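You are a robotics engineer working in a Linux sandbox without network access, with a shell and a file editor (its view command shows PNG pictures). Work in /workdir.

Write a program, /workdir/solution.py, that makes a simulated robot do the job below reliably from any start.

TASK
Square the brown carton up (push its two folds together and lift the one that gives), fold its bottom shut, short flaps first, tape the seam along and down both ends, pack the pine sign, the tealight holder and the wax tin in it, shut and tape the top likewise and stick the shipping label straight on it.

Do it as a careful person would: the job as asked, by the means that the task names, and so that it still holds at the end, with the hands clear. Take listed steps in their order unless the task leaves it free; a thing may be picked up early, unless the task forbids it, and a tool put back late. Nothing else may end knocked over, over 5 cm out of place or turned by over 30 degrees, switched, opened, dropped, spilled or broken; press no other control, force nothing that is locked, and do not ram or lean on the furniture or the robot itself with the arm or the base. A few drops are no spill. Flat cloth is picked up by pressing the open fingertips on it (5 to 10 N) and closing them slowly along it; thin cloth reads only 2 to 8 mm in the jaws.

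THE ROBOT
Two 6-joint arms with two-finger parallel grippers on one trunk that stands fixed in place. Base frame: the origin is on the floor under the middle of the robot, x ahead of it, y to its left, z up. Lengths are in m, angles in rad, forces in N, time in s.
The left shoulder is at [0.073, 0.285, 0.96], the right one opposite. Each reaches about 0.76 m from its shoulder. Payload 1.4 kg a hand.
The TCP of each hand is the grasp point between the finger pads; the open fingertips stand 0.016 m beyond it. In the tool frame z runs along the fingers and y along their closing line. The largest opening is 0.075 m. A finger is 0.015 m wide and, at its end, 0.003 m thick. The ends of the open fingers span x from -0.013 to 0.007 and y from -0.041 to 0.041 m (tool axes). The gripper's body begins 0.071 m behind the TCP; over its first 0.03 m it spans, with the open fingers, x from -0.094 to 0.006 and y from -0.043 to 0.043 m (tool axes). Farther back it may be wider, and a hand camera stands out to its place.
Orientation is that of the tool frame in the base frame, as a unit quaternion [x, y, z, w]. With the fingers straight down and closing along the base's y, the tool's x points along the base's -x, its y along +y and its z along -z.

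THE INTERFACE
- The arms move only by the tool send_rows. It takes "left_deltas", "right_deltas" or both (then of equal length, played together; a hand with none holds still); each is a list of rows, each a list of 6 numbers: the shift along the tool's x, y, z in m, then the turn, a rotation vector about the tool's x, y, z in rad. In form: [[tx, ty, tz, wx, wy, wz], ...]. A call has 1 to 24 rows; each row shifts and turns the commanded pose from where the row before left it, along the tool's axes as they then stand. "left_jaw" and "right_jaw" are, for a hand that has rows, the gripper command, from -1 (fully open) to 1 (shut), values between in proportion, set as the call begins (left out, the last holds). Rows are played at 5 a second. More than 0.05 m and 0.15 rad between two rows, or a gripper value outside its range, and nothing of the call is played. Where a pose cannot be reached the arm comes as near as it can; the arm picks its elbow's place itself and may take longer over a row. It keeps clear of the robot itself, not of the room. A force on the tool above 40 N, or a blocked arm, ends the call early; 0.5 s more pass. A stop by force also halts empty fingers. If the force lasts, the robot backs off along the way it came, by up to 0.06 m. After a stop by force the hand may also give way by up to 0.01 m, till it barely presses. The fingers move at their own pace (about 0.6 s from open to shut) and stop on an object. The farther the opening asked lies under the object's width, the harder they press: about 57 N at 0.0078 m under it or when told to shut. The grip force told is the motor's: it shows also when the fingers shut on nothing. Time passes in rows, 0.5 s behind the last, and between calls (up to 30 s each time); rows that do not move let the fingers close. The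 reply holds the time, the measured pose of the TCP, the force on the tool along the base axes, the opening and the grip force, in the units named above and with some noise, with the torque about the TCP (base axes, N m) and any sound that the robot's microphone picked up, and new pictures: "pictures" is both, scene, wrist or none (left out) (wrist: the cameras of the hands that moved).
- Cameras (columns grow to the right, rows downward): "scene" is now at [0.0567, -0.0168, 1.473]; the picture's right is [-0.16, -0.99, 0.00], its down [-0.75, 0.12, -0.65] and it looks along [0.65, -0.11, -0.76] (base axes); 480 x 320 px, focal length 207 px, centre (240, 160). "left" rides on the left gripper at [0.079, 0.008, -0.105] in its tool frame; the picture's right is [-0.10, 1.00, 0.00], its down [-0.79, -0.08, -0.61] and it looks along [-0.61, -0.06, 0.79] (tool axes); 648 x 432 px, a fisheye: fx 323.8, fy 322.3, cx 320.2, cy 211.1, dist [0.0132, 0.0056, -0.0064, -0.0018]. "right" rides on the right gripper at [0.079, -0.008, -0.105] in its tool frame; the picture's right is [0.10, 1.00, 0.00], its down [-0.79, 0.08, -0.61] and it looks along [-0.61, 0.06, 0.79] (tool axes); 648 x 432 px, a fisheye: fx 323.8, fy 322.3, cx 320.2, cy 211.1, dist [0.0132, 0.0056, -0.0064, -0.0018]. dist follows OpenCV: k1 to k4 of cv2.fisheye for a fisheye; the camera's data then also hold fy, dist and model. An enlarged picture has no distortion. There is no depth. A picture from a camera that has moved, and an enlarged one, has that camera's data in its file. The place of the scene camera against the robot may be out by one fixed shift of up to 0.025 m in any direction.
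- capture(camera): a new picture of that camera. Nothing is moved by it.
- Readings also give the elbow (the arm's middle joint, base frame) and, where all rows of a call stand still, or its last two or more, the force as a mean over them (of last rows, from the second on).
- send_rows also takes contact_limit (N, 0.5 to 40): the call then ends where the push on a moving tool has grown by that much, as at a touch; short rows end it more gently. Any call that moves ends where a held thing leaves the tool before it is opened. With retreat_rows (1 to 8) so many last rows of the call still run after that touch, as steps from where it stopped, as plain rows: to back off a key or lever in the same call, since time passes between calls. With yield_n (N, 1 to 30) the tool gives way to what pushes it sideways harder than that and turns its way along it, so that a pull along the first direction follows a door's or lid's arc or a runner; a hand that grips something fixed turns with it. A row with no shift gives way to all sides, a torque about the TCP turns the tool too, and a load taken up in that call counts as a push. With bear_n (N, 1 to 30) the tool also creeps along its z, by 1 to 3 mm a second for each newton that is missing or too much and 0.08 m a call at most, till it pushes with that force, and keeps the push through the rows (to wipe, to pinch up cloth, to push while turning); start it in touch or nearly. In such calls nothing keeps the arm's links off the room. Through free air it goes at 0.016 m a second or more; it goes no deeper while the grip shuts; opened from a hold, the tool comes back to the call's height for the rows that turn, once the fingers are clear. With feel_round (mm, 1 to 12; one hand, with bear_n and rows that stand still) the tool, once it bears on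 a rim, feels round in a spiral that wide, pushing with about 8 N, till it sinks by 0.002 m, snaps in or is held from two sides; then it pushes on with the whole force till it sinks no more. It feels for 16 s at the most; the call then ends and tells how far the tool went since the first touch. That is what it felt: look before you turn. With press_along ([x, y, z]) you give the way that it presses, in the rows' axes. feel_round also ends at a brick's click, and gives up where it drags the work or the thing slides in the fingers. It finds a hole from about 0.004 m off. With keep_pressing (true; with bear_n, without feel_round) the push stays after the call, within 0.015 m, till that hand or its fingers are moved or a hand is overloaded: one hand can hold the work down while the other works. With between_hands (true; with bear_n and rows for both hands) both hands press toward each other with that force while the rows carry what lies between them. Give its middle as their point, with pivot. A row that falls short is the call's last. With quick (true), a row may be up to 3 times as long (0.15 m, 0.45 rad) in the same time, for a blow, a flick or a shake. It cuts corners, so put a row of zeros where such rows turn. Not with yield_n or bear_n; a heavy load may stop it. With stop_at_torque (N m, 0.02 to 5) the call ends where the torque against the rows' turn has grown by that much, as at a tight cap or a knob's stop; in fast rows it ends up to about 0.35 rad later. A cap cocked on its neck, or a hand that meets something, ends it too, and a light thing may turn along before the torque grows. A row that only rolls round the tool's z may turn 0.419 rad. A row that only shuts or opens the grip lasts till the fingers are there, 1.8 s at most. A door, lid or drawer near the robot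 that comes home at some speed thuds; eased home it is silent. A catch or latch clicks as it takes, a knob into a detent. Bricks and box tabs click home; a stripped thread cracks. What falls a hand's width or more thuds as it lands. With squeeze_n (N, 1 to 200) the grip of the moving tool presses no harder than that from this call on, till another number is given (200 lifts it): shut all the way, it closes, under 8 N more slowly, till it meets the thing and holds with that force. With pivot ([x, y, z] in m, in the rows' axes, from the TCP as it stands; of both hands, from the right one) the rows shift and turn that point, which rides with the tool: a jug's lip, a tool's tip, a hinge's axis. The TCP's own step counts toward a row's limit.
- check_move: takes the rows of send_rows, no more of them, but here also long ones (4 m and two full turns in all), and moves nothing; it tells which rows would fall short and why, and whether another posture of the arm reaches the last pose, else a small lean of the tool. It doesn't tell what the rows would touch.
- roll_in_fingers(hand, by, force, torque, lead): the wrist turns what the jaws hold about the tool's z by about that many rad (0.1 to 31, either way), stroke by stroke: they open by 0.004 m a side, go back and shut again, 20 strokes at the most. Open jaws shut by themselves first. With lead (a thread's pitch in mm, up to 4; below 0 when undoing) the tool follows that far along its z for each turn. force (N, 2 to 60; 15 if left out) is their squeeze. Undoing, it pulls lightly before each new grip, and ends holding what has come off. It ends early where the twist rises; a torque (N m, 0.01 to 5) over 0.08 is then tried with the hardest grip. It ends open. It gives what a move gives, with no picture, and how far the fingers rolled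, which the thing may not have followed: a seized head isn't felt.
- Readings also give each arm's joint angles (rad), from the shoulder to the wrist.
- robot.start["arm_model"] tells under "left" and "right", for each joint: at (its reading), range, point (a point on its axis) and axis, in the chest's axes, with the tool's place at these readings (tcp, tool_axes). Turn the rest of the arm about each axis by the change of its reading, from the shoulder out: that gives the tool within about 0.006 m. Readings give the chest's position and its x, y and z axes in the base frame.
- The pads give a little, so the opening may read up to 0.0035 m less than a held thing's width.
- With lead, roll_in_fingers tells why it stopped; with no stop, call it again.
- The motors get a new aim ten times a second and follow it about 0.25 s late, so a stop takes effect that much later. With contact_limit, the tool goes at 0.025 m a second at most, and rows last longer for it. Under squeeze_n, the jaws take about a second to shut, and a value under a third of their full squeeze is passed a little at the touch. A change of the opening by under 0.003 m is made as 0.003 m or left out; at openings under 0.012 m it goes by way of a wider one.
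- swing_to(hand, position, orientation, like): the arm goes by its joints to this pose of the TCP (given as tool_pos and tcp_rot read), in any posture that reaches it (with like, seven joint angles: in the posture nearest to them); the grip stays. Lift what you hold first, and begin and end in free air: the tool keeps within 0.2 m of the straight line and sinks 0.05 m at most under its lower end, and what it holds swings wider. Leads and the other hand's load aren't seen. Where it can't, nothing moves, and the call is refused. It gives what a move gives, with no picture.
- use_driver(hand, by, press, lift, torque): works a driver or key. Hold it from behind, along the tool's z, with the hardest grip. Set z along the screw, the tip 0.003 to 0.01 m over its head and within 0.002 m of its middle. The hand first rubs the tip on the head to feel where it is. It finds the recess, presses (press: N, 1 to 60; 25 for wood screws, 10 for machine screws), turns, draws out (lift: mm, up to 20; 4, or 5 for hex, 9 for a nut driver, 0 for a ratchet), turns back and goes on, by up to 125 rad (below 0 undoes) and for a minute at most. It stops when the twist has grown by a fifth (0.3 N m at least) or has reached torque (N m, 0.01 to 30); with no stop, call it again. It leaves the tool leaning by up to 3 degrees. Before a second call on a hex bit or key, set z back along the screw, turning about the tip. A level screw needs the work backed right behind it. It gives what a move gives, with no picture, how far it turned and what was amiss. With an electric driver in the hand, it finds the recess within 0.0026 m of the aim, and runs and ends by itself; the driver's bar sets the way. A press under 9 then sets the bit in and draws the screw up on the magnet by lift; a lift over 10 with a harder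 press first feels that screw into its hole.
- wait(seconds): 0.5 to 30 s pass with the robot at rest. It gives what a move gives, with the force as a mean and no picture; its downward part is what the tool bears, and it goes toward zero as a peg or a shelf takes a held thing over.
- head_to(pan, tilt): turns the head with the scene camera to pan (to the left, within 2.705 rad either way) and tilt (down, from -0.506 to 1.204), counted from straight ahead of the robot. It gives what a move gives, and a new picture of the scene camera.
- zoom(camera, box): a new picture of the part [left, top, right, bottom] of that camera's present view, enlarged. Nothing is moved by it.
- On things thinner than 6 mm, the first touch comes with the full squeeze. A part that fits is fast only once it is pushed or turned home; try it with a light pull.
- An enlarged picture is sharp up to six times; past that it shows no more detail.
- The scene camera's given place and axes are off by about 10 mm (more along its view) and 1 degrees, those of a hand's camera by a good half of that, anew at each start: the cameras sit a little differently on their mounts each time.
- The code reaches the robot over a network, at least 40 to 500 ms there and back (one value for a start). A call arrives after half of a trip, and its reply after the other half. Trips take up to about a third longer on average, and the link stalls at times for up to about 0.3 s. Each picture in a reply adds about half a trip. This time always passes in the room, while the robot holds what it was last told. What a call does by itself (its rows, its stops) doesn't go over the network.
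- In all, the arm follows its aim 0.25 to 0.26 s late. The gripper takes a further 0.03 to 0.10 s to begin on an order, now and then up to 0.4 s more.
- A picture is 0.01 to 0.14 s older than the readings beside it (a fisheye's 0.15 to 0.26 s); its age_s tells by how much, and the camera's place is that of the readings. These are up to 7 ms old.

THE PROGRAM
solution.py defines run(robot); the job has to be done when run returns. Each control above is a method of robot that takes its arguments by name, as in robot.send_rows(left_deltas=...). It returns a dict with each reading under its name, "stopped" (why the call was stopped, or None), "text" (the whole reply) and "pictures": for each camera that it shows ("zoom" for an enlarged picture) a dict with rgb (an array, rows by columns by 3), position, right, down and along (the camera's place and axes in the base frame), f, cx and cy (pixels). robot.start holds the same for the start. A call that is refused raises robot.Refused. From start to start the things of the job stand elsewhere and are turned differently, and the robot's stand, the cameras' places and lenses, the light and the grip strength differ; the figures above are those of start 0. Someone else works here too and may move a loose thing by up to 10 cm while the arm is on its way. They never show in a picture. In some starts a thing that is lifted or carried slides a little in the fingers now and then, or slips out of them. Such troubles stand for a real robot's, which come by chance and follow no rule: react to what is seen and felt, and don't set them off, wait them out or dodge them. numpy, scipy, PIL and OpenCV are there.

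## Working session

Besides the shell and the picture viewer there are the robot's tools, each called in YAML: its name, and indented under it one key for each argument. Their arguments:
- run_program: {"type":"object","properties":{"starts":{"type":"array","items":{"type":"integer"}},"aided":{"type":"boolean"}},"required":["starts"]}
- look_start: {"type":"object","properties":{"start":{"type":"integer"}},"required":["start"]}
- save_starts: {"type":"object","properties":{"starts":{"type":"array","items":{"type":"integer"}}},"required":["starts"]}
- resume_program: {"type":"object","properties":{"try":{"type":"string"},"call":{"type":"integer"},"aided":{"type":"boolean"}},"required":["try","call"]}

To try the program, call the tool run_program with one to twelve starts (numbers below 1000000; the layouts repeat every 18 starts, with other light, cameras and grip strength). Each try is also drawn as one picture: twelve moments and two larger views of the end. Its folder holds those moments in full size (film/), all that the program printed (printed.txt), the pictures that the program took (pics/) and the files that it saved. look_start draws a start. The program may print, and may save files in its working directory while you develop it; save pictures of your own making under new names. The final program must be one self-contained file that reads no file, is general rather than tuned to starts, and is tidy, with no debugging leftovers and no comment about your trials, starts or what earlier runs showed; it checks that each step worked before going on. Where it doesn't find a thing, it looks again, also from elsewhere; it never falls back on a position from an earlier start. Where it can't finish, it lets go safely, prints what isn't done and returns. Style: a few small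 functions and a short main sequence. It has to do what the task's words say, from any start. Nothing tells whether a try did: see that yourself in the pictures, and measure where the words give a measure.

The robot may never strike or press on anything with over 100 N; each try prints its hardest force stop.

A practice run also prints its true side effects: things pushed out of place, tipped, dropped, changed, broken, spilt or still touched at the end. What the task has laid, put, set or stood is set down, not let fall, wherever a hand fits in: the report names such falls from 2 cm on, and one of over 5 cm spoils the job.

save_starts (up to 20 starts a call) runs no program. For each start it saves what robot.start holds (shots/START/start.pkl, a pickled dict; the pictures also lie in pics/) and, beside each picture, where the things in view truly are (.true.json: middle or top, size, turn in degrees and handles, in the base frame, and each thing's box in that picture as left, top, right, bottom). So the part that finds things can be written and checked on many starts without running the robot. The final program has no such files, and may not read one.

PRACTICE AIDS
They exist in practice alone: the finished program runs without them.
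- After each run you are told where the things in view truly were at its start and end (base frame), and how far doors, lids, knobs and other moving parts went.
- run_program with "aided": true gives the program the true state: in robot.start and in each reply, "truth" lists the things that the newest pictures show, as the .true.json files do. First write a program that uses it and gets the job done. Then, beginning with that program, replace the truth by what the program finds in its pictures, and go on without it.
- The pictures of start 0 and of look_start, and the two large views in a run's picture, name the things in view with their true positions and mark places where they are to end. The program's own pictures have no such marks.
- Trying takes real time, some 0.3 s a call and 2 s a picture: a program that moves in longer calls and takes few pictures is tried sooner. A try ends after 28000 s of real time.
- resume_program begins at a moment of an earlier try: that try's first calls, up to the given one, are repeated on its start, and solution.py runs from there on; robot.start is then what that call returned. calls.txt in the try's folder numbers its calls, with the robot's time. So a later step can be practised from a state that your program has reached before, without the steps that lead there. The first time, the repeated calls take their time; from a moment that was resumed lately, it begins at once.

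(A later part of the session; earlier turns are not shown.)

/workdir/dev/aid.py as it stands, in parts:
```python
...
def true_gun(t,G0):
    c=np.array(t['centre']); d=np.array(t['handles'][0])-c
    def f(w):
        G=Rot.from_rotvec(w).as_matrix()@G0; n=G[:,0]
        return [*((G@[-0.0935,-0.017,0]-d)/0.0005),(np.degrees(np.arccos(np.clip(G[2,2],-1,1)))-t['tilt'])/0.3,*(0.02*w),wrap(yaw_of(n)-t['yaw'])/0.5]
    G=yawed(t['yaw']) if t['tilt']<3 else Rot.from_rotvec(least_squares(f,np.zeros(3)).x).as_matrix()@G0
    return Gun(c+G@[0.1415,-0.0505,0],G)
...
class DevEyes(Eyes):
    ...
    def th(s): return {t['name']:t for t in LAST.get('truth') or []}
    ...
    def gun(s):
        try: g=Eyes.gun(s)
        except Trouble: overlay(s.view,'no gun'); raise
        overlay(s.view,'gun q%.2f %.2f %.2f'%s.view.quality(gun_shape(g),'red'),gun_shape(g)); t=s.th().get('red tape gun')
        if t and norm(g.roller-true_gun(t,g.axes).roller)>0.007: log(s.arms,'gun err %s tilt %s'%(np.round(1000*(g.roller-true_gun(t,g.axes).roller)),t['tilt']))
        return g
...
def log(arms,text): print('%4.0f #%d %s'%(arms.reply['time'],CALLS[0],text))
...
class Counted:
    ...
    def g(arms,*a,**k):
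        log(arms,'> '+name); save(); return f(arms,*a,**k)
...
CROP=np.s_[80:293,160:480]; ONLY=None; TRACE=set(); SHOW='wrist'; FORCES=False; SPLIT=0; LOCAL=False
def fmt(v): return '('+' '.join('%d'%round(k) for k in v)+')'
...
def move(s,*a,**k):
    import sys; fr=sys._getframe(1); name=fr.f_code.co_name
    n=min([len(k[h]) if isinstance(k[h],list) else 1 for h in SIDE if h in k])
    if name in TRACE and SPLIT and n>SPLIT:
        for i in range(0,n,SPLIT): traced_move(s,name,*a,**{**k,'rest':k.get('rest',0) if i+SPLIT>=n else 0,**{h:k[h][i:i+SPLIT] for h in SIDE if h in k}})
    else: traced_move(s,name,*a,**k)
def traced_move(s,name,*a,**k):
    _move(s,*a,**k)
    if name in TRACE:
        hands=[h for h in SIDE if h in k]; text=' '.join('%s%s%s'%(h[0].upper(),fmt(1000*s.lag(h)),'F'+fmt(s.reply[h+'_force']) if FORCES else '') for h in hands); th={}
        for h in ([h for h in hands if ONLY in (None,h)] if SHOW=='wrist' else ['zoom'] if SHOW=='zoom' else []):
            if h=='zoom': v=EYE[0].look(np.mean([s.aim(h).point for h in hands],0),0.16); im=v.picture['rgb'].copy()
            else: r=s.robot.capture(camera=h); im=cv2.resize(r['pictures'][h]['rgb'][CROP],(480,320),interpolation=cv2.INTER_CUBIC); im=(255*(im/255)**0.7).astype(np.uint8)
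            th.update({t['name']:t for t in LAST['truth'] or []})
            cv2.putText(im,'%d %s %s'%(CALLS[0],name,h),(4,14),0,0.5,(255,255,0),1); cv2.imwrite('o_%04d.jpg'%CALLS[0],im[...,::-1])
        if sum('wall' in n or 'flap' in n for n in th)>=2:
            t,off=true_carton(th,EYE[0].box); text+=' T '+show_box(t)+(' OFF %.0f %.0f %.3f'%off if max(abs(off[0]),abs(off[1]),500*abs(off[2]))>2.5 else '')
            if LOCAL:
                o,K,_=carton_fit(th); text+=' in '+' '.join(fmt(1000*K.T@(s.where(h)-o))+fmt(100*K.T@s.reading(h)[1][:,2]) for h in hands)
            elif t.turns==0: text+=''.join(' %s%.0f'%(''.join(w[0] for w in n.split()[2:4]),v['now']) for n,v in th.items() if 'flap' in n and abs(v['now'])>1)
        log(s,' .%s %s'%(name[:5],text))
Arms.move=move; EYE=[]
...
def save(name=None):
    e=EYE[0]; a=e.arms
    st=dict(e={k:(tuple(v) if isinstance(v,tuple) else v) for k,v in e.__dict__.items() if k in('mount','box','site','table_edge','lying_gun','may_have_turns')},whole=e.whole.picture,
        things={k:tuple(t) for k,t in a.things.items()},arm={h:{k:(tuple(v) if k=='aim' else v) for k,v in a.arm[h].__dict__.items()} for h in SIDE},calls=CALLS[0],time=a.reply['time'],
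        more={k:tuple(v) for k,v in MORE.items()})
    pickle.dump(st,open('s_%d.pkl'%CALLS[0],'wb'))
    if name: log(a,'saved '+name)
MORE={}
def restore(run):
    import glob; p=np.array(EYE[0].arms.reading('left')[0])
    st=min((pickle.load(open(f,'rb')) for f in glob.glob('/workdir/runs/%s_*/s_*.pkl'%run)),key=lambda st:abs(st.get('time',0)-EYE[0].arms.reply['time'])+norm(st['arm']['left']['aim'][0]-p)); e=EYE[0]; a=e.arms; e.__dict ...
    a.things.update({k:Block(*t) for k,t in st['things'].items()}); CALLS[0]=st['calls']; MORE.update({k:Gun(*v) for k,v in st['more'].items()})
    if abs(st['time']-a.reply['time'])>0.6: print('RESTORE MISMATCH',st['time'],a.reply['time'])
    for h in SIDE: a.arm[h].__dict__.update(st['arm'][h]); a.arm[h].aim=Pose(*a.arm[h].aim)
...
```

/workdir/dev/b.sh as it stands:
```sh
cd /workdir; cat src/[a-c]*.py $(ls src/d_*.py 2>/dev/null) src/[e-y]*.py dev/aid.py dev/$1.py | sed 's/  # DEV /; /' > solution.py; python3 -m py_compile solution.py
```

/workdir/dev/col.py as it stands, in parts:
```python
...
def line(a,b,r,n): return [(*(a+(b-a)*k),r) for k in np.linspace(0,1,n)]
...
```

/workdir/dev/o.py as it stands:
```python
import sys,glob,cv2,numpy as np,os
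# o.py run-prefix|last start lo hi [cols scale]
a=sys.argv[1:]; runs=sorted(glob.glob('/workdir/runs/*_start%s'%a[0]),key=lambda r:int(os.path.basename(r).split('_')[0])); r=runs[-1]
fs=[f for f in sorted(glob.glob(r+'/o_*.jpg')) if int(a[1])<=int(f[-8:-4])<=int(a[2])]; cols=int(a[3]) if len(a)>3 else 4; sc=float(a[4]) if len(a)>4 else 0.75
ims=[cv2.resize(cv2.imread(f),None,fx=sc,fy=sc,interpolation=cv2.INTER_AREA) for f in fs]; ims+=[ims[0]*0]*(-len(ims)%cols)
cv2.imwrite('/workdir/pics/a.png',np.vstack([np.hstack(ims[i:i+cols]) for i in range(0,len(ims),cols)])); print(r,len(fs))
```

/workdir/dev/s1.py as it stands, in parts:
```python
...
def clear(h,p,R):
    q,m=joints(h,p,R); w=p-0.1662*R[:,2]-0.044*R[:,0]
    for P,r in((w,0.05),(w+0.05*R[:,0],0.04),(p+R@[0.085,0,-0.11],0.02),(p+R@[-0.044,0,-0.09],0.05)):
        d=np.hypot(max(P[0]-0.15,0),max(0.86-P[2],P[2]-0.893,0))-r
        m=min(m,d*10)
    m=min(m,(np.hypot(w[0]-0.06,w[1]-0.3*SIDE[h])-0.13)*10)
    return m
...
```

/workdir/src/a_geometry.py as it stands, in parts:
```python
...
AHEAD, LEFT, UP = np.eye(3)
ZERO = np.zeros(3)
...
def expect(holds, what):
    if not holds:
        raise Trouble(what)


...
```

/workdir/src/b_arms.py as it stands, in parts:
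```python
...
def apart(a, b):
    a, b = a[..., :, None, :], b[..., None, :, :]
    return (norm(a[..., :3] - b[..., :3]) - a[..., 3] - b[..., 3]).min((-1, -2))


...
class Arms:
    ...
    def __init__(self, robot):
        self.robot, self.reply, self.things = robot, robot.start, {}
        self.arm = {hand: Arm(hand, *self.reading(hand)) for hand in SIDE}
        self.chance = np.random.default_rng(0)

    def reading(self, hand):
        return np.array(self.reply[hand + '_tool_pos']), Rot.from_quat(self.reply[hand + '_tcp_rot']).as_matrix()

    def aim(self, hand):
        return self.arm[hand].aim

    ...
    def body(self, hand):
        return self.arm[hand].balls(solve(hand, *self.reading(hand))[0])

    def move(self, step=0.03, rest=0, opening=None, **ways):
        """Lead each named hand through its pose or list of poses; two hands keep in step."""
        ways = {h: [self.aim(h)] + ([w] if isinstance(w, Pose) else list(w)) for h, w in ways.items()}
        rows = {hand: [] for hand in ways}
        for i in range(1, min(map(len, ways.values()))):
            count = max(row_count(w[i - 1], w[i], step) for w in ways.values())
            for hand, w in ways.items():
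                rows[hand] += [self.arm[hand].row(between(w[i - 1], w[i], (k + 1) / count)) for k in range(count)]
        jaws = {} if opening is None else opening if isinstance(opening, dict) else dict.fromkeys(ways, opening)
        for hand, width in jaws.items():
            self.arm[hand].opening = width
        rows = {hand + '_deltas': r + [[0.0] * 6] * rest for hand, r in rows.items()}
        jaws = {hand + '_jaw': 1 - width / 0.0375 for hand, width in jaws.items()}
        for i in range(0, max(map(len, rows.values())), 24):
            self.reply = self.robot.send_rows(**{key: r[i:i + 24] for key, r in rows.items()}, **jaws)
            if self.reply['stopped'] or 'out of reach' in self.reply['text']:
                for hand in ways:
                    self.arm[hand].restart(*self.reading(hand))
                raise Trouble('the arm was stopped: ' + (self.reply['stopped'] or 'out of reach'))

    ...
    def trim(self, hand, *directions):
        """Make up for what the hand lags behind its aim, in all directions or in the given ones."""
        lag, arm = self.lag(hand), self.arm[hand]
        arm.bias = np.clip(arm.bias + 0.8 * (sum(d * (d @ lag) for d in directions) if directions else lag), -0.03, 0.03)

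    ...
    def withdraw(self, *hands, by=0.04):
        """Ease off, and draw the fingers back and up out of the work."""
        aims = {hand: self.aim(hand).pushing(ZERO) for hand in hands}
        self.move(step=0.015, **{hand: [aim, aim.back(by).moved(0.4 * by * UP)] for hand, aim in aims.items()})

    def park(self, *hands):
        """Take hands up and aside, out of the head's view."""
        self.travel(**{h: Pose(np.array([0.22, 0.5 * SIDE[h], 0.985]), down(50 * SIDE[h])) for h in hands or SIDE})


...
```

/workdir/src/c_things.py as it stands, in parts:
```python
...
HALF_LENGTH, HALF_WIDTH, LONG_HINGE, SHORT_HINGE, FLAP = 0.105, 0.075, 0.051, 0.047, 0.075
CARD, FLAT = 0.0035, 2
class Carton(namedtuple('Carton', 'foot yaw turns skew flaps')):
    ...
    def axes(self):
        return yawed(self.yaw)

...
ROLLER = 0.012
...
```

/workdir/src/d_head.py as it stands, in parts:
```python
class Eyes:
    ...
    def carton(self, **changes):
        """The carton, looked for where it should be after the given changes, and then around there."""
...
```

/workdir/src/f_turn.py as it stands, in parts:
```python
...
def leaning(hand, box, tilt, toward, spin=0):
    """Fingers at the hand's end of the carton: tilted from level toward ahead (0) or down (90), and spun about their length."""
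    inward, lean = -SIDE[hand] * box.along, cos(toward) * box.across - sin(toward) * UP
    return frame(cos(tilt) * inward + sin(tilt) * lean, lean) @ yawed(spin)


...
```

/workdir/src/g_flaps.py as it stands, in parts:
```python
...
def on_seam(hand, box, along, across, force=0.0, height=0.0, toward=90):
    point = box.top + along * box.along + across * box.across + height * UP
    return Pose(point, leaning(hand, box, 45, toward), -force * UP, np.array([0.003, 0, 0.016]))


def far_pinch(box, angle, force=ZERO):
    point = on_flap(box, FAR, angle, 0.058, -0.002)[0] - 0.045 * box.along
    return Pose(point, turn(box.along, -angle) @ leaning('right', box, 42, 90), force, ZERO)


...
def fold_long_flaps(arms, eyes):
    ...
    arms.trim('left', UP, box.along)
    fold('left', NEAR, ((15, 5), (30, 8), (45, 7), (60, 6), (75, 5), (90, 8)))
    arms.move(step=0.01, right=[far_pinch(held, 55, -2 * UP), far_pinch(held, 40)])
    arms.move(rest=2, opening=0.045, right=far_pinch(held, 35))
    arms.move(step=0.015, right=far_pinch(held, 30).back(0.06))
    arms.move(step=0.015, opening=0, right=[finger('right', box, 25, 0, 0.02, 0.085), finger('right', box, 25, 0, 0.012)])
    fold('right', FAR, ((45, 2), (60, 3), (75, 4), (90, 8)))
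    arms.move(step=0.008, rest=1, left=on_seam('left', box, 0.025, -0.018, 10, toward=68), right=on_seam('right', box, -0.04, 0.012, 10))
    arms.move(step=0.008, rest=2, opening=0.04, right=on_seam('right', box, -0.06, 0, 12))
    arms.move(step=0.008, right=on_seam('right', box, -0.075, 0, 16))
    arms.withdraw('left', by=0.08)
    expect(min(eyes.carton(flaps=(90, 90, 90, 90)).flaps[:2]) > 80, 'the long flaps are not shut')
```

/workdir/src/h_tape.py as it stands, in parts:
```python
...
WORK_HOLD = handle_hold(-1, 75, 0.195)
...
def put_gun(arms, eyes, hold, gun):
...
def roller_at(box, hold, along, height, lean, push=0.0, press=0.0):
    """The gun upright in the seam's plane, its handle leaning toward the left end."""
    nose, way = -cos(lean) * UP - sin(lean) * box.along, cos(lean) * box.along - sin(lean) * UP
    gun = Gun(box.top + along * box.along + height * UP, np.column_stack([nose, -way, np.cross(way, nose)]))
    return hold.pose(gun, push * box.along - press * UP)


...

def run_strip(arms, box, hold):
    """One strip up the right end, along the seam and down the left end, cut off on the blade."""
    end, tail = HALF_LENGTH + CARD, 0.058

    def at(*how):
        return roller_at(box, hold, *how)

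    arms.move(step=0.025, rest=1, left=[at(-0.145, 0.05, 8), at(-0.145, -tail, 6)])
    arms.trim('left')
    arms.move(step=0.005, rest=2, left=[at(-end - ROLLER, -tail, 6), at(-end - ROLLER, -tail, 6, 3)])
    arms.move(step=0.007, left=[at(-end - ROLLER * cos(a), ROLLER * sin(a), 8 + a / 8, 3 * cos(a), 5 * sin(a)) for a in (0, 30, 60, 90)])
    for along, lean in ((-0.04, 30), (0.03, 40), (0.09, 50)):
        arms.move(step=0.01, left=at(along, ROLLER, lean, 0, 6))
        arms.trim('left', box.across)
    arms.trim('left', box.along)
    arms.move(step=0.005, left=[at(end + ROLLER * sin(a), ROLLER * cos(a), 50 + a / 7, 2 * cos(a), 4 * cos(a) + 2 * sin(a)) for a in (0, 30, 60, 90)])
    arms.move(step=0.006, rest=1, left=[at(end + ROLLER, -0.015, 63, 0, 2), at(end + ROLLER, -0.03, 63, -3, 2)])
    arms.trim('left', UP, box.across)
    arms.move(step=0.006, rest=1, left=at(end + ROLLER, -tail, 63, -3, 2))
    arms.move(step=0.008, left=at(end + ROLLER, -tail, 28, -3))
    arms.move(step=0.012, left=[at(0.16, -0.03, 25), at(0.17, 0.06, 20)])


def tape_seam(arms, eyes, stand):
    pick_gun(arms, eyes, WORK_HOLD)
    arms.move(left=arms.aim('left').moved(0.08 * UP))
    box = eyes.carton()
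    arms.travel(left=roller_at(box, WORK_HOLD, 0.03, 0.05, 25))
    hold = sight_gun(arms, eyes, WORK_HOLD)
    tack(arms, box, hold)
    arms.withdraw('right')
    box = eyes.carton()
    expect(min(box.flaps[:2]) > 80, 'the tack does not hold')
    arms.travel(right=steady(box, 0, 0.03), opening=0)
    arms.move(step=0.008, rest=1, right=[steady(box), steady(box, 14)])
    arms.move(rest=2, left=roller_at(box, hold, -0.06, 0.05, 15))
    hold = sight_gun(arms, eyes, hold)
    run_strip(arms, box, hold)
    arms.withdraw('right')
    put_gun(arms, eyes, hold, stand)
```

resume_program:
  try: "104_start4"
  call: 167
  aided: true

```text
start 4: the program ran to its end; ended at 401 s after 52 calls; force stops 0; side effects: order carton back bottom is still touched; order carton front bottom is still touched; picture: runs/105_start4/film.png
truly, at the start (base frame, m): pine sign middle [0.517, -0.491, 0.764], turned -33.0 degrees; brown carton inside top [0.453, -0.12, 0.818], turned -94.0 degrees; tealight holder middle [0.49, -0.618, 0.775], turned -39.0 degrees; wax tin middle [0.409, -0.562, 0.769], turned -35.0 degrees; shipping label middle [0.588, 0.34, 0.83], turned -95.0 degrees; brown carton left bottom flap middle [0.415, -0.087, 0.748], turned to 0.0 degrees (shut 90.0, open 0.0); brown carton front bottom flap middle [0.409, -0.117, 0.742], turned to 0.0 degrees (shut 90.0, open 0.0); brown carton left wall middle [0.499, -0.093, 0.748], turned to 2.0 degrees (shut 90.0, open 0.0); brown carton back bottom flap middle [0.399, -0.266, 0.751], turned to 0.0 degrees (shut 90.0, open 0.0); red work board middle [0.477, -0.548, 0.747], turned -35.0 degrees; brown carton right bottom flap middle [0.4, -0.297, 0.744], turned to -0.0 degrees (shut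 90.0, open 0.0); brown carton left top flap middle [0.584, -0.099, 0.748], turned to 0.0 degrees (shut 90.0, open 0.0); brown carton back wall middle [0.487, -0.272, 0.751], turned to 178.0 degrees (shut 90.0, open 0.0); red tape gun middle [0.504, 0.207, 0.784], turned -5.0 degrees; black work board middle [0.516, 0.274, 0.747], turned -95.0 degrees
truly, at the end (base frame, m): brown carton middle [0.354, 0.023, 0.867], turned -119.0 degrees; pine sign middle [0.517, -0.491, 0.764], turned -33.0 degrees; brown carton inside top [0.421, -0.015, 0.911], turned -119.0 degrees; tealight holder middle [0.49, -0.618, 0.775], turned -39.0 degrees; shipping label middle [0.588, 0.34, 0.83], turned -95.0 degrees; brown carton right bottom flap middle [0.387, -0.074, 0.91], turned to 94.4 degrees (shut 90.0, open 0.0); brown carton right wall middle [0.369, -0.108, 0.866], turned to 90.4 degrees (shut 90.0, open 0.0); brown carton front bottom flap middle [0.387, 0.004, 0.917], turned to 90.6 degrees (shut 90.0, open 0.0); brown carton back bottom flap middle [0.455, -0.033, 0.917], turned to 90.5 degrees (shut 90.0, open 0.0); brown carton left bottom flap middle [0.455, 0.045, 0.911], turned to 93.9 degrees (shut 90.0, open 0.0); brown carton back wall middle [0.489, -0.051, 0.867], turned to 89.6 degrees (shut 90.0, open 0.0); brown carton right top flap middle [0.369, -0.107, 0.781], turned to -0.0 degrees (shut 90.0, open 0.0); brown carton left wall middle [0.474, 0.079, 0.867], turned to 90.4 degrees (shut 90.0, open 0.0); brown carton front top flap middle [0.354, 0.023, 0.778], turned to -0.2 degrees (shut 90.0, open 0.0); brown carton back top flap middle [0.487, -0.05, 0.778], turned to 3.1 degrees (shut 90.0, open 0.0); brown carton left top flap middle [0.474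, 0.079, 0.782], turned to 0.3 degrees (shut 90.0, open 0.0)
truly, parts that move: brown carton left bottom flap turns from 90 (shut) to 0 (open) degrees: 0 at the start, -1.2 to 171.8 on the way, 93.9 at the end; brown carton front bottom flap turns from 90 (shut) to 0 (open) degrees: 0 at the start, -1.5 to 90.6 on the way, 90.6 at the end; brown carton left wall turns from 90 (shut) to 0 (open) degrees: 2 at the start, 2 to 90.5 on the way, 90.4 at the end; brown carton back bottom flap turns from 90 (shut) to 0 (open) degrees: 0 at the start, -1.8 to 90.6 on the way, 90.5 at the end; brown carton right bottom flap turns from 90 (shut) to 0 (open) degrees: -0 at the start, -1.5 to 170.8 on the way, 94.4 at the end; brown carton left top flap turns from 90 (shut) to 0 (open) degrees: 0 at the start, 0 to 0.3 on the way, 0.3 at the end; brown carton back wall turns from 90 (shut) to 0 (open) degrees: 178 at the start, 89.5 to 178 on the way, 89.6 at the end; brown carton right wall turns from 90 (shut) to 0 (open) degrees: 89.3 at the start, 87.3 to 90.5 on the way, 90.4 at the end
 326 #167 > fold_long_flaps
 326 #167 > tow
 326 #168 BOX 1 (0.452 -0.026) y8 a88[ 0  0 90 93]
     #168 REACH right [ 0.554 -0.127  0.99 ] [ 0.2  1.1  0.2  1.7  0.8 -1.5] [-0.17]
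     #170 REACH right [ 0.539 -0.092  1.004] [ 0.2  1.1  0.2  1.7  0.8 -1.4] [-0.31]
     #171 REACH right [ 0.534 -0.059  0.975] [ 0.3  1.1  0.2  1.6  0.8 -1.3] [-0.16]
 340 #174 BOX 1 (0.441 -0.020) y-27 a88[-5  1 92 87] TRUE 1 (0.432 -0.018) y-28 a88[-1 -2 92 93]
 349 #177  .fold_ R(18 7 5) T 1 (0.418 -0.012) y-29 a90[-1 41 92 93]
 351 #179  .fold_ L(0 0 3) R(19 10 3) T 1 (0.419 -0.013) y-29 a87[-1 23 92 93]
 351 #180 BOX 1 (0.424 -0.014) y-26 a84[ 0 24 93 81] TRUE 1 (0.419 -0.013) y-29 a87[-1 23 92 93]
 354 #182  .fold_ L(0 -1 3) T 1 (0.419 -0.013) y-29 a87[-1 23 92 93]
 357 #184  .fold L(1 -3 4) R(22 7 3) T 1 (0.419 -0.013) y-29 a87[12 24 92 93]
 359 #186  .fold L(0 -3 5) R(22 7 4) T 1 (0.420 -0.014) y-29 a87[31 24 92 93]
 361 #188  .fold L(-8 2 -8) R(22 7 3) T 1 (0.420 -0.014) y-29 a87[47 23 92 93]
 363 #190  .fold L(2 0 -2) R(21 8 3) T 1 (0.420 -0.013) y-29 a87[61 23 92 93]
 365 #192  .fold L(2 2 -4) R(20 8 3) T 1 (0.420 -0.013) y-29 a87[76 23 92 93]
 367 #194  .fold L(6 0 -4) R(19 10 3) T 1 (0.420 -0.013) y-29 a87[90 23 92 93]
 370 #196  .fold_ R(16 8 4) T 1 (0.420 -0.013) y-29 a90[90 37 92 93]
 372 #198  .fold_ R(13 3 -12) T 1 (0.418 -0.012) y-29 a90[90 21 93 93]
 375 #200  .fold_ R(12 5 -13) T 1 (0.418 -0.012) y-29 a90[90 21 93 93]
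 378 #202  .fold_ R(14 5 -14) T 1 (0.418 -0.012) y-29 a90[90 21 93 93]
 380 #204  .fold R(6 11 -11) T 1 (0.418 -0.012) y-29 a90[90 34 93 93]
 383 #206  .fold R(-1 12 -15) T 1 (0.418 -0.012) y-29 a90[90 41 93 93]
 385 #208  .fold R(-8 12 -19) T 1 (0.418 -0.012) y-29 a90[90 49 93 93]
 387 #210  .fold R(9 9 0) T 1 (0.418 -0.012) y-29 a90[90 90 93 93]
 389 #212  .fold_ L(8 4 1) R(13 7 2) T 1 (0.417 -0.011) y-29 a90[90 90 93 93]
 391 #214  .fold_ R(16 5 2) T 1 (0.422 -0.014) y-29 a91[91 90 94 94]
 393 #216  .fold_ R(18 4 3) T 1 (0.421 -0.014) y-29 a91[91 90 94 94]
 397 #218 BOX 1 (0.425 -0.017) y-29 a90[87 91 90 87] TRUE 1 (0.422 -0.014) y-29 a91[91 91 94 94]
 397 #218 saved e
```

```bash
cd /workdir && python3 - <<'E'
s=open('src/g_flaps.py').read()
s=s.replace("leaning('right', box, 42, 90), force, ZERO)","leaning('right', box, np.interp(point[0], [0.44, 0.52], [42, 26]), 90), force, ZERO)")
s=s.replace('''    arms.move(step=0.008, rest=2, opening=0.04, right=on_seam('right', box, -0.06, 0, 12))
    arms.move(step=0.008, right=on_seam('right', box, -0.075, 0, 16))
''','''    for along, force, opening in ((-0.05, 10, 0), (-0.062, 12, 0.046), (-0.075, 15, 0.046)):
        arms.trim('right', box.across, box.along)
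        arms.move(step=0.006, rest=1, opening=opening, right=on_seam('right', box, along, 0.012 * (opening == 0), force))
''')
open('src/g_flaps.py','w').write(s)
E
cat > dev/m3.py <<'E'
TRACE={'tape_seam','tack','run_strip'}; SHOW='zoom'; FORCES=False; SPLIT=0
def main(arms,eyes):
    restore('105')
    tape_seam(arms,eyes,MORE['stand']); arms.park(); eyes.carton(); save('e')
E
sh dev/b.sh m3
```

```text
(no output)
```

resume_program:
  try: "105_start4"
  call: 218
  aided: true

```text
start 4: the program ran to its end; ended at 516 s after 63 calls; force stops 0; side effects: none; picture: runs/106_start4/film.png
truly, at the start (base frame, m): pine sign middle [0.517, -0.491, 0.764], turned -33.0 degrees; brown carton inside top [0.453, -0.12, 0.818], turned -94.0 degrees; tealight holder middle [0.49, -0.618, 0.775], turned -39.0 degrees; wax tin middle [0.409, -0.562, 0.769], turned -35.0 degrees; shipping label middle [0.588, 0.34, 0.83], turned -95.0 degrees; brown carton left bottom flap middle [0.415, -0.087, 0.748], turned to 0.0 degrees (shut 90.0, open 0.0); brown carton front bottom flap middle [0.409, -0.117, 0.742], turned to 0.0 degrees (shut 90.0, open 0.0); brown carton left wall middle [0.499, -0.093, 0.748], turned to 2.0 degrees (shut 90.0, open 0.0); brown carton back bottom flap middle [0.399, -0.266, 0.751], turned to 0.0 degrees (shut 90.0, open 0.0); red work board middle [0.477, -0.548, 0.747], turned -35.0 degrees; brown carton right bottom flap middle [0.4, -0.297, 0.744], turned to -0.0 degrees (shut 90.0, open 0.0); brown carton left top flap middle [0.584, -0.099, 0.748], turned to 0.0 degrees (shut 90.0, open 0.0); brown carton back wall middle [0.487, -0.272, 0.751], turned to 178.0 degrees (shut 90.0, open 0.0); red tape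 gun middle [0.504, 0.207, 0.784], turned -5.0 degrees; black work board middle [0.516, 0.274, 0.747], turned -95.0 degrees
truly, at the end (base frame, m): brown carton middle [0.455, 0.062, 0.866], turned -152.0 degrees; pine sign middle [0.517, -0.491, 0.764], turned -33.0 degrees; brown carton inside top [0.492, -0.006, 0.911], turned -152.0 degrees; tealight holder middle [0.49, -0.618, 0.775], turned -39.0 degrees; wax tin middle [0.409, -0.562, 0.769], turned -35.0 degrees; shipping label middle [0.588, 0.34, 0.83], turned -95.0 degrees; red tape gun middle [0.43, 0.408, 0.784], turned -78.0 degrees; red work board middle [0.477, -0.548, 0.747], turned -35.0 degrees; black work board middle [0.516, 0.274, 0.747], turned -95.0 degrees
truly, parts that move: brown carton left bottom flap turns from 90 (shut) to 0 (open) degrees: 0 at the start, 0 to 94.3 on the way, 92.5 at the end; brown carton front bottom flap turns from 90 (shut) to 0 (open) degrees: 0 at the start, -1.4 to 90.6 on the way, 90.3 at the end; brown carton left wall turns from 90 (shut) to 0 (open) degrees: 2 at the start, 2 to 90.5 on the way, 87.4 at the end; brown carton back bottom flap turns from 90 (shut) to 0 (open) degrees: 0 at the start, -1.8 to 90.6 on the way, 90.3 at the end; brown carton right bottom flap turns from 90 (shut) to 0 (open) degrees: -0 at the start, -0 to 94.4 on the way, 93.4 at the end; brown carton left top flap turns from 90 (shut) to 0 (open) degrees: 0 at the start, 0 to 0.3 on the way, 0.3 at the end; brown carton back wall turns from 90 (shut) to 0 (open) degrees: 178 at the start, 89.5 to 178 on the way, 92.6 at the end; brown carton right wall turns from 90 (shut) to 0 (open) degrees: 87.7 at the start, 87.4 to 90.5 on the way, 87.4 at the end
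 397 #218 > tape_seam
 397 #218 > pick_gun
 415 #227  .tape_ L(-6 1 4) T 1 (0.421 -0.015) y-29 a91[90 90 94 94]
 415 #228 BOX 1 (0.426 -0.017) y-29 a90[87 91 90 87] TRUE 1 (0.421 -0.015) y-29 a91[90 90 94 94]
 424 #231 held gun off [ -0. -14.   4.] [-4.  0.  2.] true [-1. -5.  5.]
 424 #231 > tack
 426 #233  .tack L(-4 4 -11) T 1 (0.421 -0.015) y-29 a91[90 90 94 94]
     #234 heard: rip
 429 #235  .tack L(-5 2 2) T 1 (0.421 -0.014) y-29 a91[91 91 94 94]
     #236 heard: rip
 432 #237  .tack L(9 6 4) T 1 (0.420 -0.014) y-29 a91[91 91 94 94]
     #238 heard: snap
 436 #239  .tack L(0 2 -5) T 1 (0.420 -0.014) y-29 a91[90 91 94 94]
 439 #241 BOX 1 (0.425 -0.016) y-29 a90[87 91 84 93] TRUE 1 (0.420 -0.014) y-29 a91[90 90 94 94]
 451 #245  .tape_ R(1 -1 -1) T 1 (0.420 -0.013) y-29 a91[90 90 94 94]
 454 #247  .tape_ L(5 3 0) T 1 (0.420 -0.013) y-29 a91[90 90 94 93]
 454 #248 held gun off [ 2.  4. -1.] [ 2. -1. -2.] true [-2.  7. -2.]
 454 #248 > run_strip
 458 #250  .run_s L(4 -1 2) T 1 (0.420 -0.013) y-29 a91[90 90 93 93]
 461 #252  .run_s L(0 -3 6) T 1 (0.420 -0.013) y-29 a91[90 90 93 93]
 465 #254  .run_s L(25 -2 39) T 1 (0.420 -0.013) y-29 a91[90 90 92 93]
 468 #256  .run_s L(64 18 25) T 1 (0.449 -0.007) y-44 a90[90 90 92 93]
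 470 #258  .run_s L(71 47 16) T 1 (0.484 -0.008) y-60 a91[90 90 92 93]
 473 #260  .run_s L(-26 31 8) T 1 (0.489 -0.007) y-61 a87[90 90 92 93]
 476 #262  .run_s L(-11 7 -5) T 1 (0.489 -0.007) y-61 a87[90 90 92 93]
 479 #264  .run_s L(18 22 -34) T 1 (0.489 -0.007) y-61 a87[90 90 92 93]
 482 #266  .run_s L(23 34 -55) T 1 (0.489 -0.007) y-61 a87[90 90 92 93]
 485 #268  .run_s L(5 83 -61) T 1 (0.489 -0.007) y-61 a87[90 90 92 93]
 489 #270  .run_s L(-18 8 32) T 1 (0.489 -0.007) y-61 a87[90 90 92 93]
 492 #271 > put_gun
 510 #279 BOX 1 (0.453 -0.024) y-10 a81[74 90 90 93] ? Q 1.00 0.01 0.49
 510 #280 BOX 1 (0.531 -0.024) y28 a91[82 94 84 72] ? Q 1.00 0.11 0.64
 510 #280 TROUBLE the carton is not found
```

```bash
cd /workdir && python3 dev/o.py 4 231 280 4 0.8
```

```text
/workdir/runs/106_start4 22
```

View /workdir/pics/a.png

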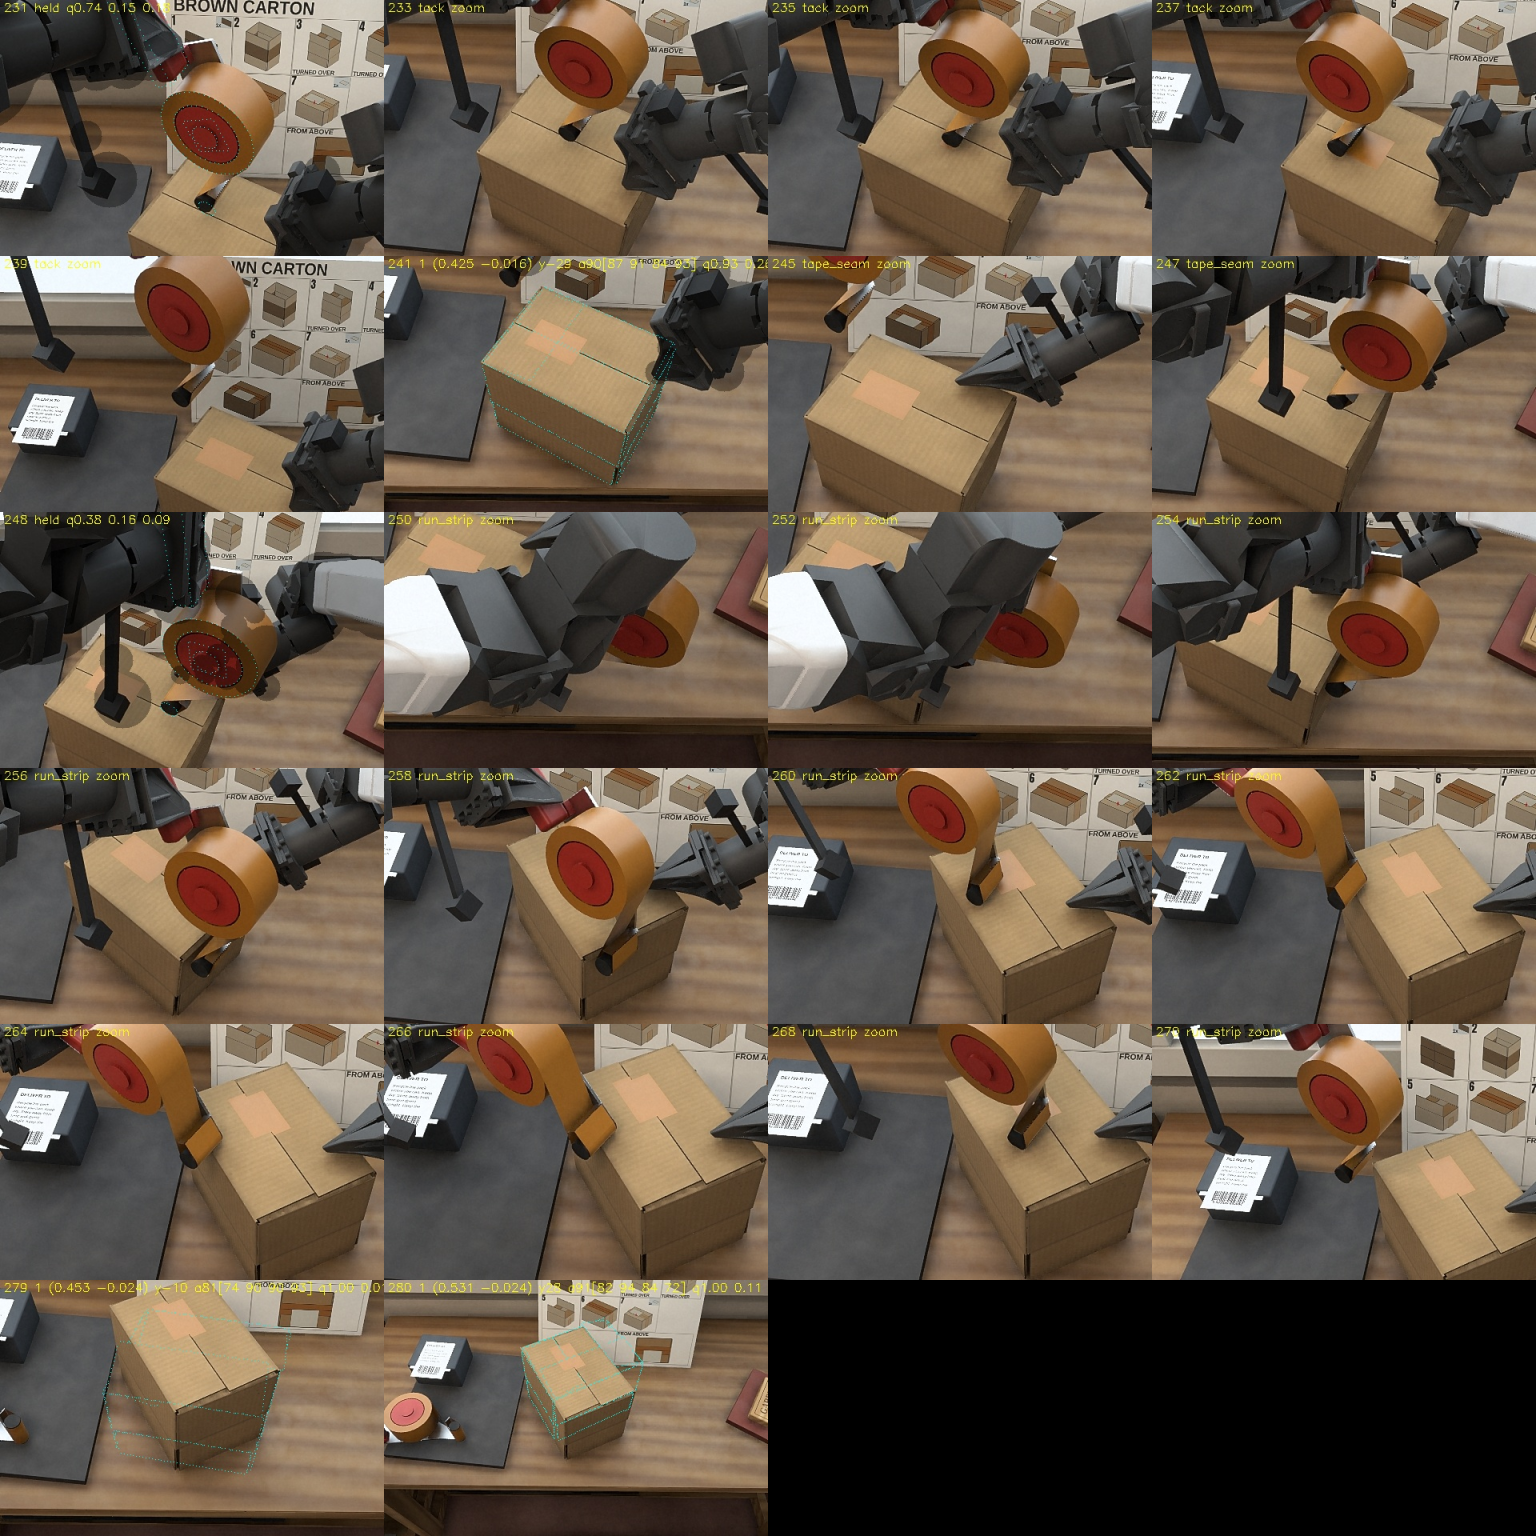

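```bash
cd /workdir && python3 - <<'E'
s=open('dev/aid.py').read()
s=s.replace("        log(s,' .%s %s'%(name[:5],text))","""        if 'red tape gun' in th and len(s.arm['left'].held):
            b=EYE[0].box; g0=MORE.get('hold',WORK_HOLD).gun(*s.reading('left')); g=true_gun(th['red tape gun'],g0.axes)
            text+=' G%s rot%s apart %.0f'%(fmt(1000*(g.roller-b.top)@b.axes),fmt(np.degrees(Rot.from_matrix(g.axes@g0.axes.T).as_rotvec())@b.axes),1000*apart(s.body('left'),s.body('right')))
        log(s,' .%s %s'%(name[:5],text))""")
open('dev/aid.py','w').write(s)
E
cat > dev/m3.py <<'E'
TRACE={'main'}; SHOW='wrist'; FORCES=True; SPLIT=0; CROP=np.s_[0:432,0:648]
def main(arms,eyes):
    restore('106'); box=eyes.box; hold=WORK_HOLD._replace(at=arms.aim('left').at)
    end, tail = HALF_LENGTH + CARD, 0.058
    def at(*how): return roller_at(box, hold, *how)
    arms.move(step=0.025, rest=1, left=[at(-0.145, 0.05, 8), at(-0.145, -tail, 6)])
    arms.trim('left')
    arms.move(step=0.005, rest=2, left=[at(-end - ROLLER, -tail, 6)])
    arms.move(step=0.005, rest=2, left=[at(-end - ROLLER, -tail, 6, 3)])
    arms.move(step=0.005, rest=2, left=[at(-end - ROLLER, -tail, 6, 5)])
    for z in (-0.045,-0.03,-0.015,0): arms.move(step=0.005, rest=1, left=[at(-end - ROLLER, z, 6, 4)])
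E
sh dev/b.sh m3
```

```text
(no output)
```

resume_program:
  try: "106_start4"
  call: 248
  aided: true

```text
start 4: the program ran to its end; ended at 477 s after 17 calls; force stops 0; side effects: tape gun is still touched; order carton back bottom is still touched; picture: runs/107_start4/film.png
truly, at the start (base frame, m): pine sign middle [0.517, -0.491, 0.764], turned -33.0 degrees; brown carton inside top [0.453, -0.12, 0.818], turned -94.0 degrees; tealight holder middle [0.49, -0.618, 0.775], turned -39.0 degrees; wax tin middle [0.409, -0.562, 0.769], turned -35.0 degrees; shipping label middle [0.588, 0.34, 0.83], turned -95.0 degrees; brown carton left bottom flap middle [0.415, -0.087, 0.748], turned to 0.0 degrees (shut 90.0, open 0.0); brown carton front bottom flap middle [0.409, -0.117, 0.742], turned to 0.0 degrees (shut 90.0, open 0.0); brown carton left wall middle [0.499, -0.093, 0.748], turned to 2.0 degrees (shut 90.0, open 0.0); brown carton back bottom flap middle [0.399, -0.266, 0.751], turned to 0.0 degrees (shut 90.0, open 0.0); red work board middle [0.477, -0.548, 0.747], turned -35.0 degrees; brown carton right bottom flap middle [0.4, -0.297, 0.744], turned to -0.0 degrees (shut 90.0, open 0.0); brown carton left top flap middle [0.584, -0.099, 0.748], turned to 0.0 degrees (shut 90.0, open 0.0); brown carton back wall middle [0.487, -0.272, 0.751], turned to 178.0 degrees (shut 90.0, open 0.0); red tape gun middle [0.504, 0.207, 0.784], turned -5.0 degrees; black work board middle [0.516, 0.274, 0.747], turned -95.0 degrees
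truly, at the end (base frame, m): brown carton middle [0.353, 0.025, 0.866], turned -119.0 degrees; pine sign middle [0.517, -0.491, 0.764], turned -33.0 degrees; brown carton inside top [0.42, -0.013, 0.911], turned -119.0 degrees; wax tin middle [0.409, -0.562, 0.769], turned -35.0 degrees; shipping label middle [0.588, 0.34, 0.83], turned -95.0 degrees; brown carton back bottom flap middle [0.454, -0.031, 0.917], turned to 90.4 degrees (shut 90.0, open 0.0); brown carton right bottom flap middle [0.386, -0.072, 0.911], turned to 93.4 degrees (shut 90.0, open 0.0); red tape gun middle [0.341, -0.146, 1.051], turned -109.0 degrees; brown carton back wall middle [0.487, -0.05, 0.866], turned to 89.8 degrees (shut 90.0, open 0.0); brown carton front bottom flap middle [0.386, 0.006, 0.917], turned to 90.3 degrees (shut 90.0, open 0.0); brown carton right wall middle [0.368, -0.106, 0.866], turned to 90.2 degrees (shut 90.0, open 0.0); brown carton left bottom flap middle [0.454, 0.047, 0.912], turned to 92.5 degrees (shut 90.0, open 0.0); brown carton left wall middle [0.472, 0.081, 0.866], turned to 90.2 degrees (shut 90.0, open 0.0); brown carton right top flap middle [0.367, -0.106, 0.781], turned to -0.0 degrees (shut 90.0, open 0.0); brown carton front top flap middle [0.353, 0.025, 0.778], turned to 0.8 degrees (shut 90.0, open 0.0); carton leaflet middle [0.745, -0.124, 0.873], turned -92.0 degrees
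truly, parts that move: brown carton left bottom flap turns from 90 (shut) to 0 (open) degrees: 0 at the start, 0 to 94.3 on the way, 92.5 at the end; brown carton front bottom flap turns from 90 (shut) to 0 (open) degrees: 0 at the start, 0 to 90.6 on the way, 90.3 at the end; brown carton left wall turns from 90 (shut) to 0 (open) degrees: 2 at the start, 2 to 90.4 on the way, 90.2 at the end; brown carton back bottom flap turns from 90 (shut) to 0 (open) degrees: 0 at the start, 0 to 90.6 on the way, 90.4 at the end; brown carton right bottom flap turns from 90 (shut) to 0 (open) degrees: -0 at the start, -0 to 94.4 on the way, 93.4 at the end; brown carton left top flap turns from 90 (shut) to 0 (open) degrees: 0 at the start, 0 to 0 on the way, 0 at the end; brown carton back wall turns from 90 (shut) to 0 (open) degrees: 178 at the start, 89.6 to 178 on the way, 89.8 at the end; brown carton right wall turns from 90 (shut) to 0 (open) degrees: 90.3 at the start, 90.2 to 90.4 on the way, 90.2 at the end
RESTORE MISMATCH 454.0 454.8
 458 #250  .main L(4 -1 0)F(1 0 0) T 1 (0.420 -0.013) y-29 a91[90 90 93 93] G(-3 -142 -62) rot(-1 -3 -3) apart 50
 461 #252  .main L(4 3 7)F(4 -10 -2) T 1 (0.420 -0.013) y-29 a91[90 90 93 93] G(-4 -121 -69) rot(-1 -2 -3) apart 41
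 463 #254  .main L(2 1 8)F(1 -10 -2) T 1 (0.420 -0.013) y-29 a91[90 90 92 93] G(-5 -121 -69) rot(-1 -2 -3) apart 40
 465 #256  .main L(2 -1 9)F(2 -12 -2) T 1 (0.420 -0.013) y-29 a91[90 90 92 93] G(-5 -122 -70) rot(-2 -3 -2) apart 40
 467 #258  .main L(1 -1 11)F(-2 -4 -10) T 1 (0.420 -0.013) y-29 a91[90 90 92 93] G(-3 -122 -60) rot(-2 -3 -5) apart 40
     #259 heard: rip
 469 #260  .main L(2 -1 11)F(-1 -5 -10) T 1 (0.420 -0.013) y-29 a90[90 90 92 93] G(-7 -120 -44) rot(-1 -2 0) apart 40
     #261 heard: rip
 471 #262  .main L(1 -2 11)F(-2 -4 -10) T 1 (0.420 -0.013) y-29 a90[90 90 92 93] G(-7 -120 -29) rot(-1 -2 0) apart 40
     #263 heard: rip
 473 #264  .main L(1 -3 11)F(-2 -5 -9) T 1 (0.420 -0.013) y-29 a90[90 90 92 93] G(-7 -120 -15) rot(-1 -2 0) apart 41
```

```bash
cd /workdir && python3 dev/o.py 4 250 264 4 0.8; grep -n "roll" dev/e2[4-9].py | head -40 | cut -c1-220
```

```text
/workdir/runs/107_start4 8
dev/e26.py:12:        print(tag,'roller s %.3f z %.3f f %.3f'%(ro@T,ro[2],ro@Y[:,0]),'F',np.round(g.last['left_force']),'carton',K[0].round(3),K[1][:,1].round(2),[round(t['now']) for n,t in th.items() if 'bottom' in n an
dev/e27.py:13:        print(tag,'roller s %.3f z %.3f f %.3f'%(ro@T,ro[2],ro@Y[:,0]),'F',np.round(g.last['left_force']),'carton',K[0].round(3),K[1][:,1].round(2),[round(t['now']) for n,t in th.items() if 'bottom' in n an
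```

View /workdir/pics/a.png

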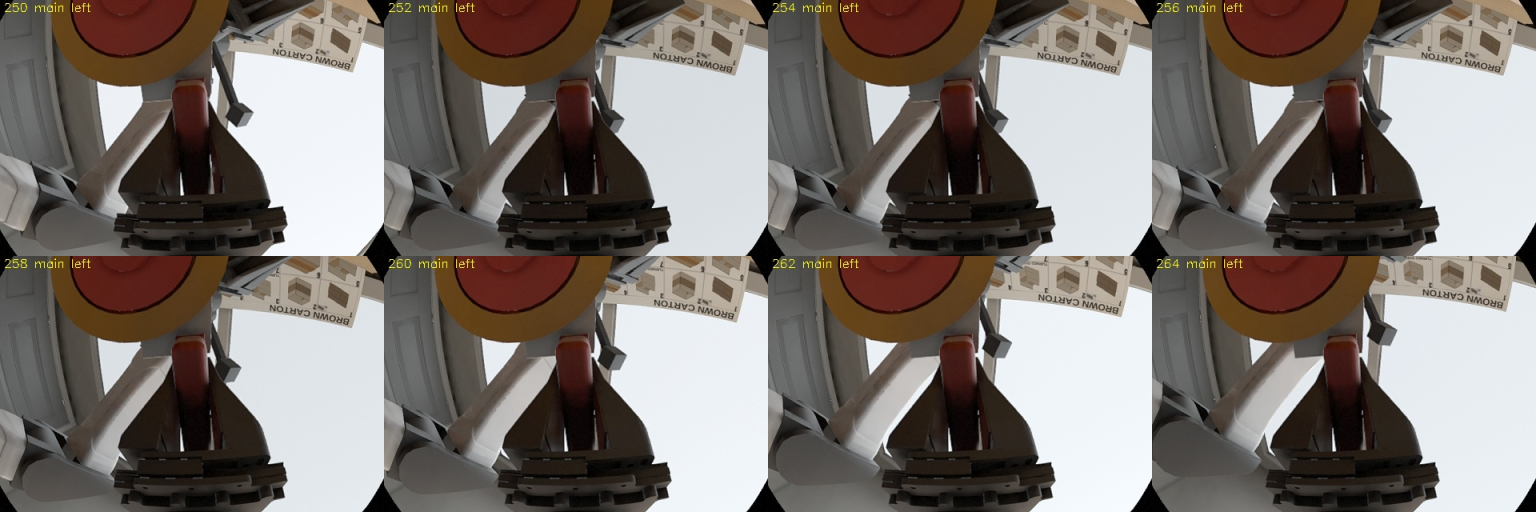

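```bash
cd /workdir && python3 - <<'E'
s=open('src/h_tape.py').read()
a=s.index('def run_strip('); b=s.index('def tape_seam(')
new='''def run_strip(arms, box, hold):
    """One strip up the right end, along the seam and down the left end, cut off on the blade."""
    end, tail = HALF_LENGTH + CARD + ROLLER, 0.055

    def roll(*places, step=0.006, trim=()):
        arms.move(step=step, rest=1, left=[roller_at(box, hold, *place) for place in places])
        arms.trim('left', box.across, *trim)

    roll((-end - 0.025, 0.05, 8), (-end - 0.025, -tail, 6), step=0.025, trim=(UP, box.along))
    arms.heard.clear()
    roll((-end, -tail + 0.004, 6), (-end, -tail + 0.007, 6, 5))
    roll((-end, -tail + 0.01, 6, 5), (-end, -0.025, 6, 4, -4), trim=[UP])
    roll((-end, -0.005, 7, 4, -4), trim=[UP])
    expect('rip' in arms.heard, 'the tape does not take hold')
    roll((-end + 0.003, ROLLER, 10, 1, -4), trim=[UP])
    roll((-end + 0.012, ROLLER + 0.004, 14, 2, -3), (-end + 0.022, ROLLER + 0.002, 18, 3, 0))
    arms.arm['left'].bias = arms.arm['left'].bias * [1, 1, 0]
    for along, lean in ((-0.075, 22), (-0.025, 32), (0.03, 42), (0.085, 50)):
        roll((along, ROLLER, lean, 3, 6), step=0.01, trim=[box.along])
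    roll((end - 0.01, ROLLER, 54, 3, 3), (end + 0.002, ROLLER / 2, 60, 3, 1), trim=[box.along])
    roll((end + 0.002, -0.01, 63, 2, 3), (end, -0.028, 63, -4, 3), trim=[UP])
    roll((end, -tail, 63, -4, 3), trim=[UP])
    roll((end, -tail, 28, -4), step=0.008)
    roll((0.16, -0.03, 25), (0.17, 0.06, 20), step=0.012)
    expect('snap' in arms.heard, 'the tape is not cut')


'''
open('src/h_tape.py','w').write(s[:a]+new+s[b:])
s=open('src/b_arms.py').read()
s=s.replace("self.robot, self.reply, self.things = robot, robot.start, {}","self.robot, self.reply, self.things, self.heard = robot, robot.start, {}, set()")
s=s.replace("""            if self.reply['stopped'] or""","""            self.heard.update(word for line in self.reply['text'].split('\\n') if line.startswith('heard') for word in line.replace(',', ' ').split())
            if self.reply['stopped'] or""")
open('src/b_arms.py','w').write(s)
E
cat > dev/m3.py <<'E'
TRACE={'roll'}; SHOW='zoom'; FORCES=True; SPLIT=0
def main(arms,eyes):
    restore('106'); box=eyes.box; hold=WORK_HOLD._replace(at=arms.aim('left').at)
    run_strip(arms,box,hold); arms.withdraw('right'); put_gun(arms,eyes,hold,MORE['stand']); arms.park(); eyes.carton(); save('e')
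E
sh dev/b.sh m3
```

```text
(no output)
```

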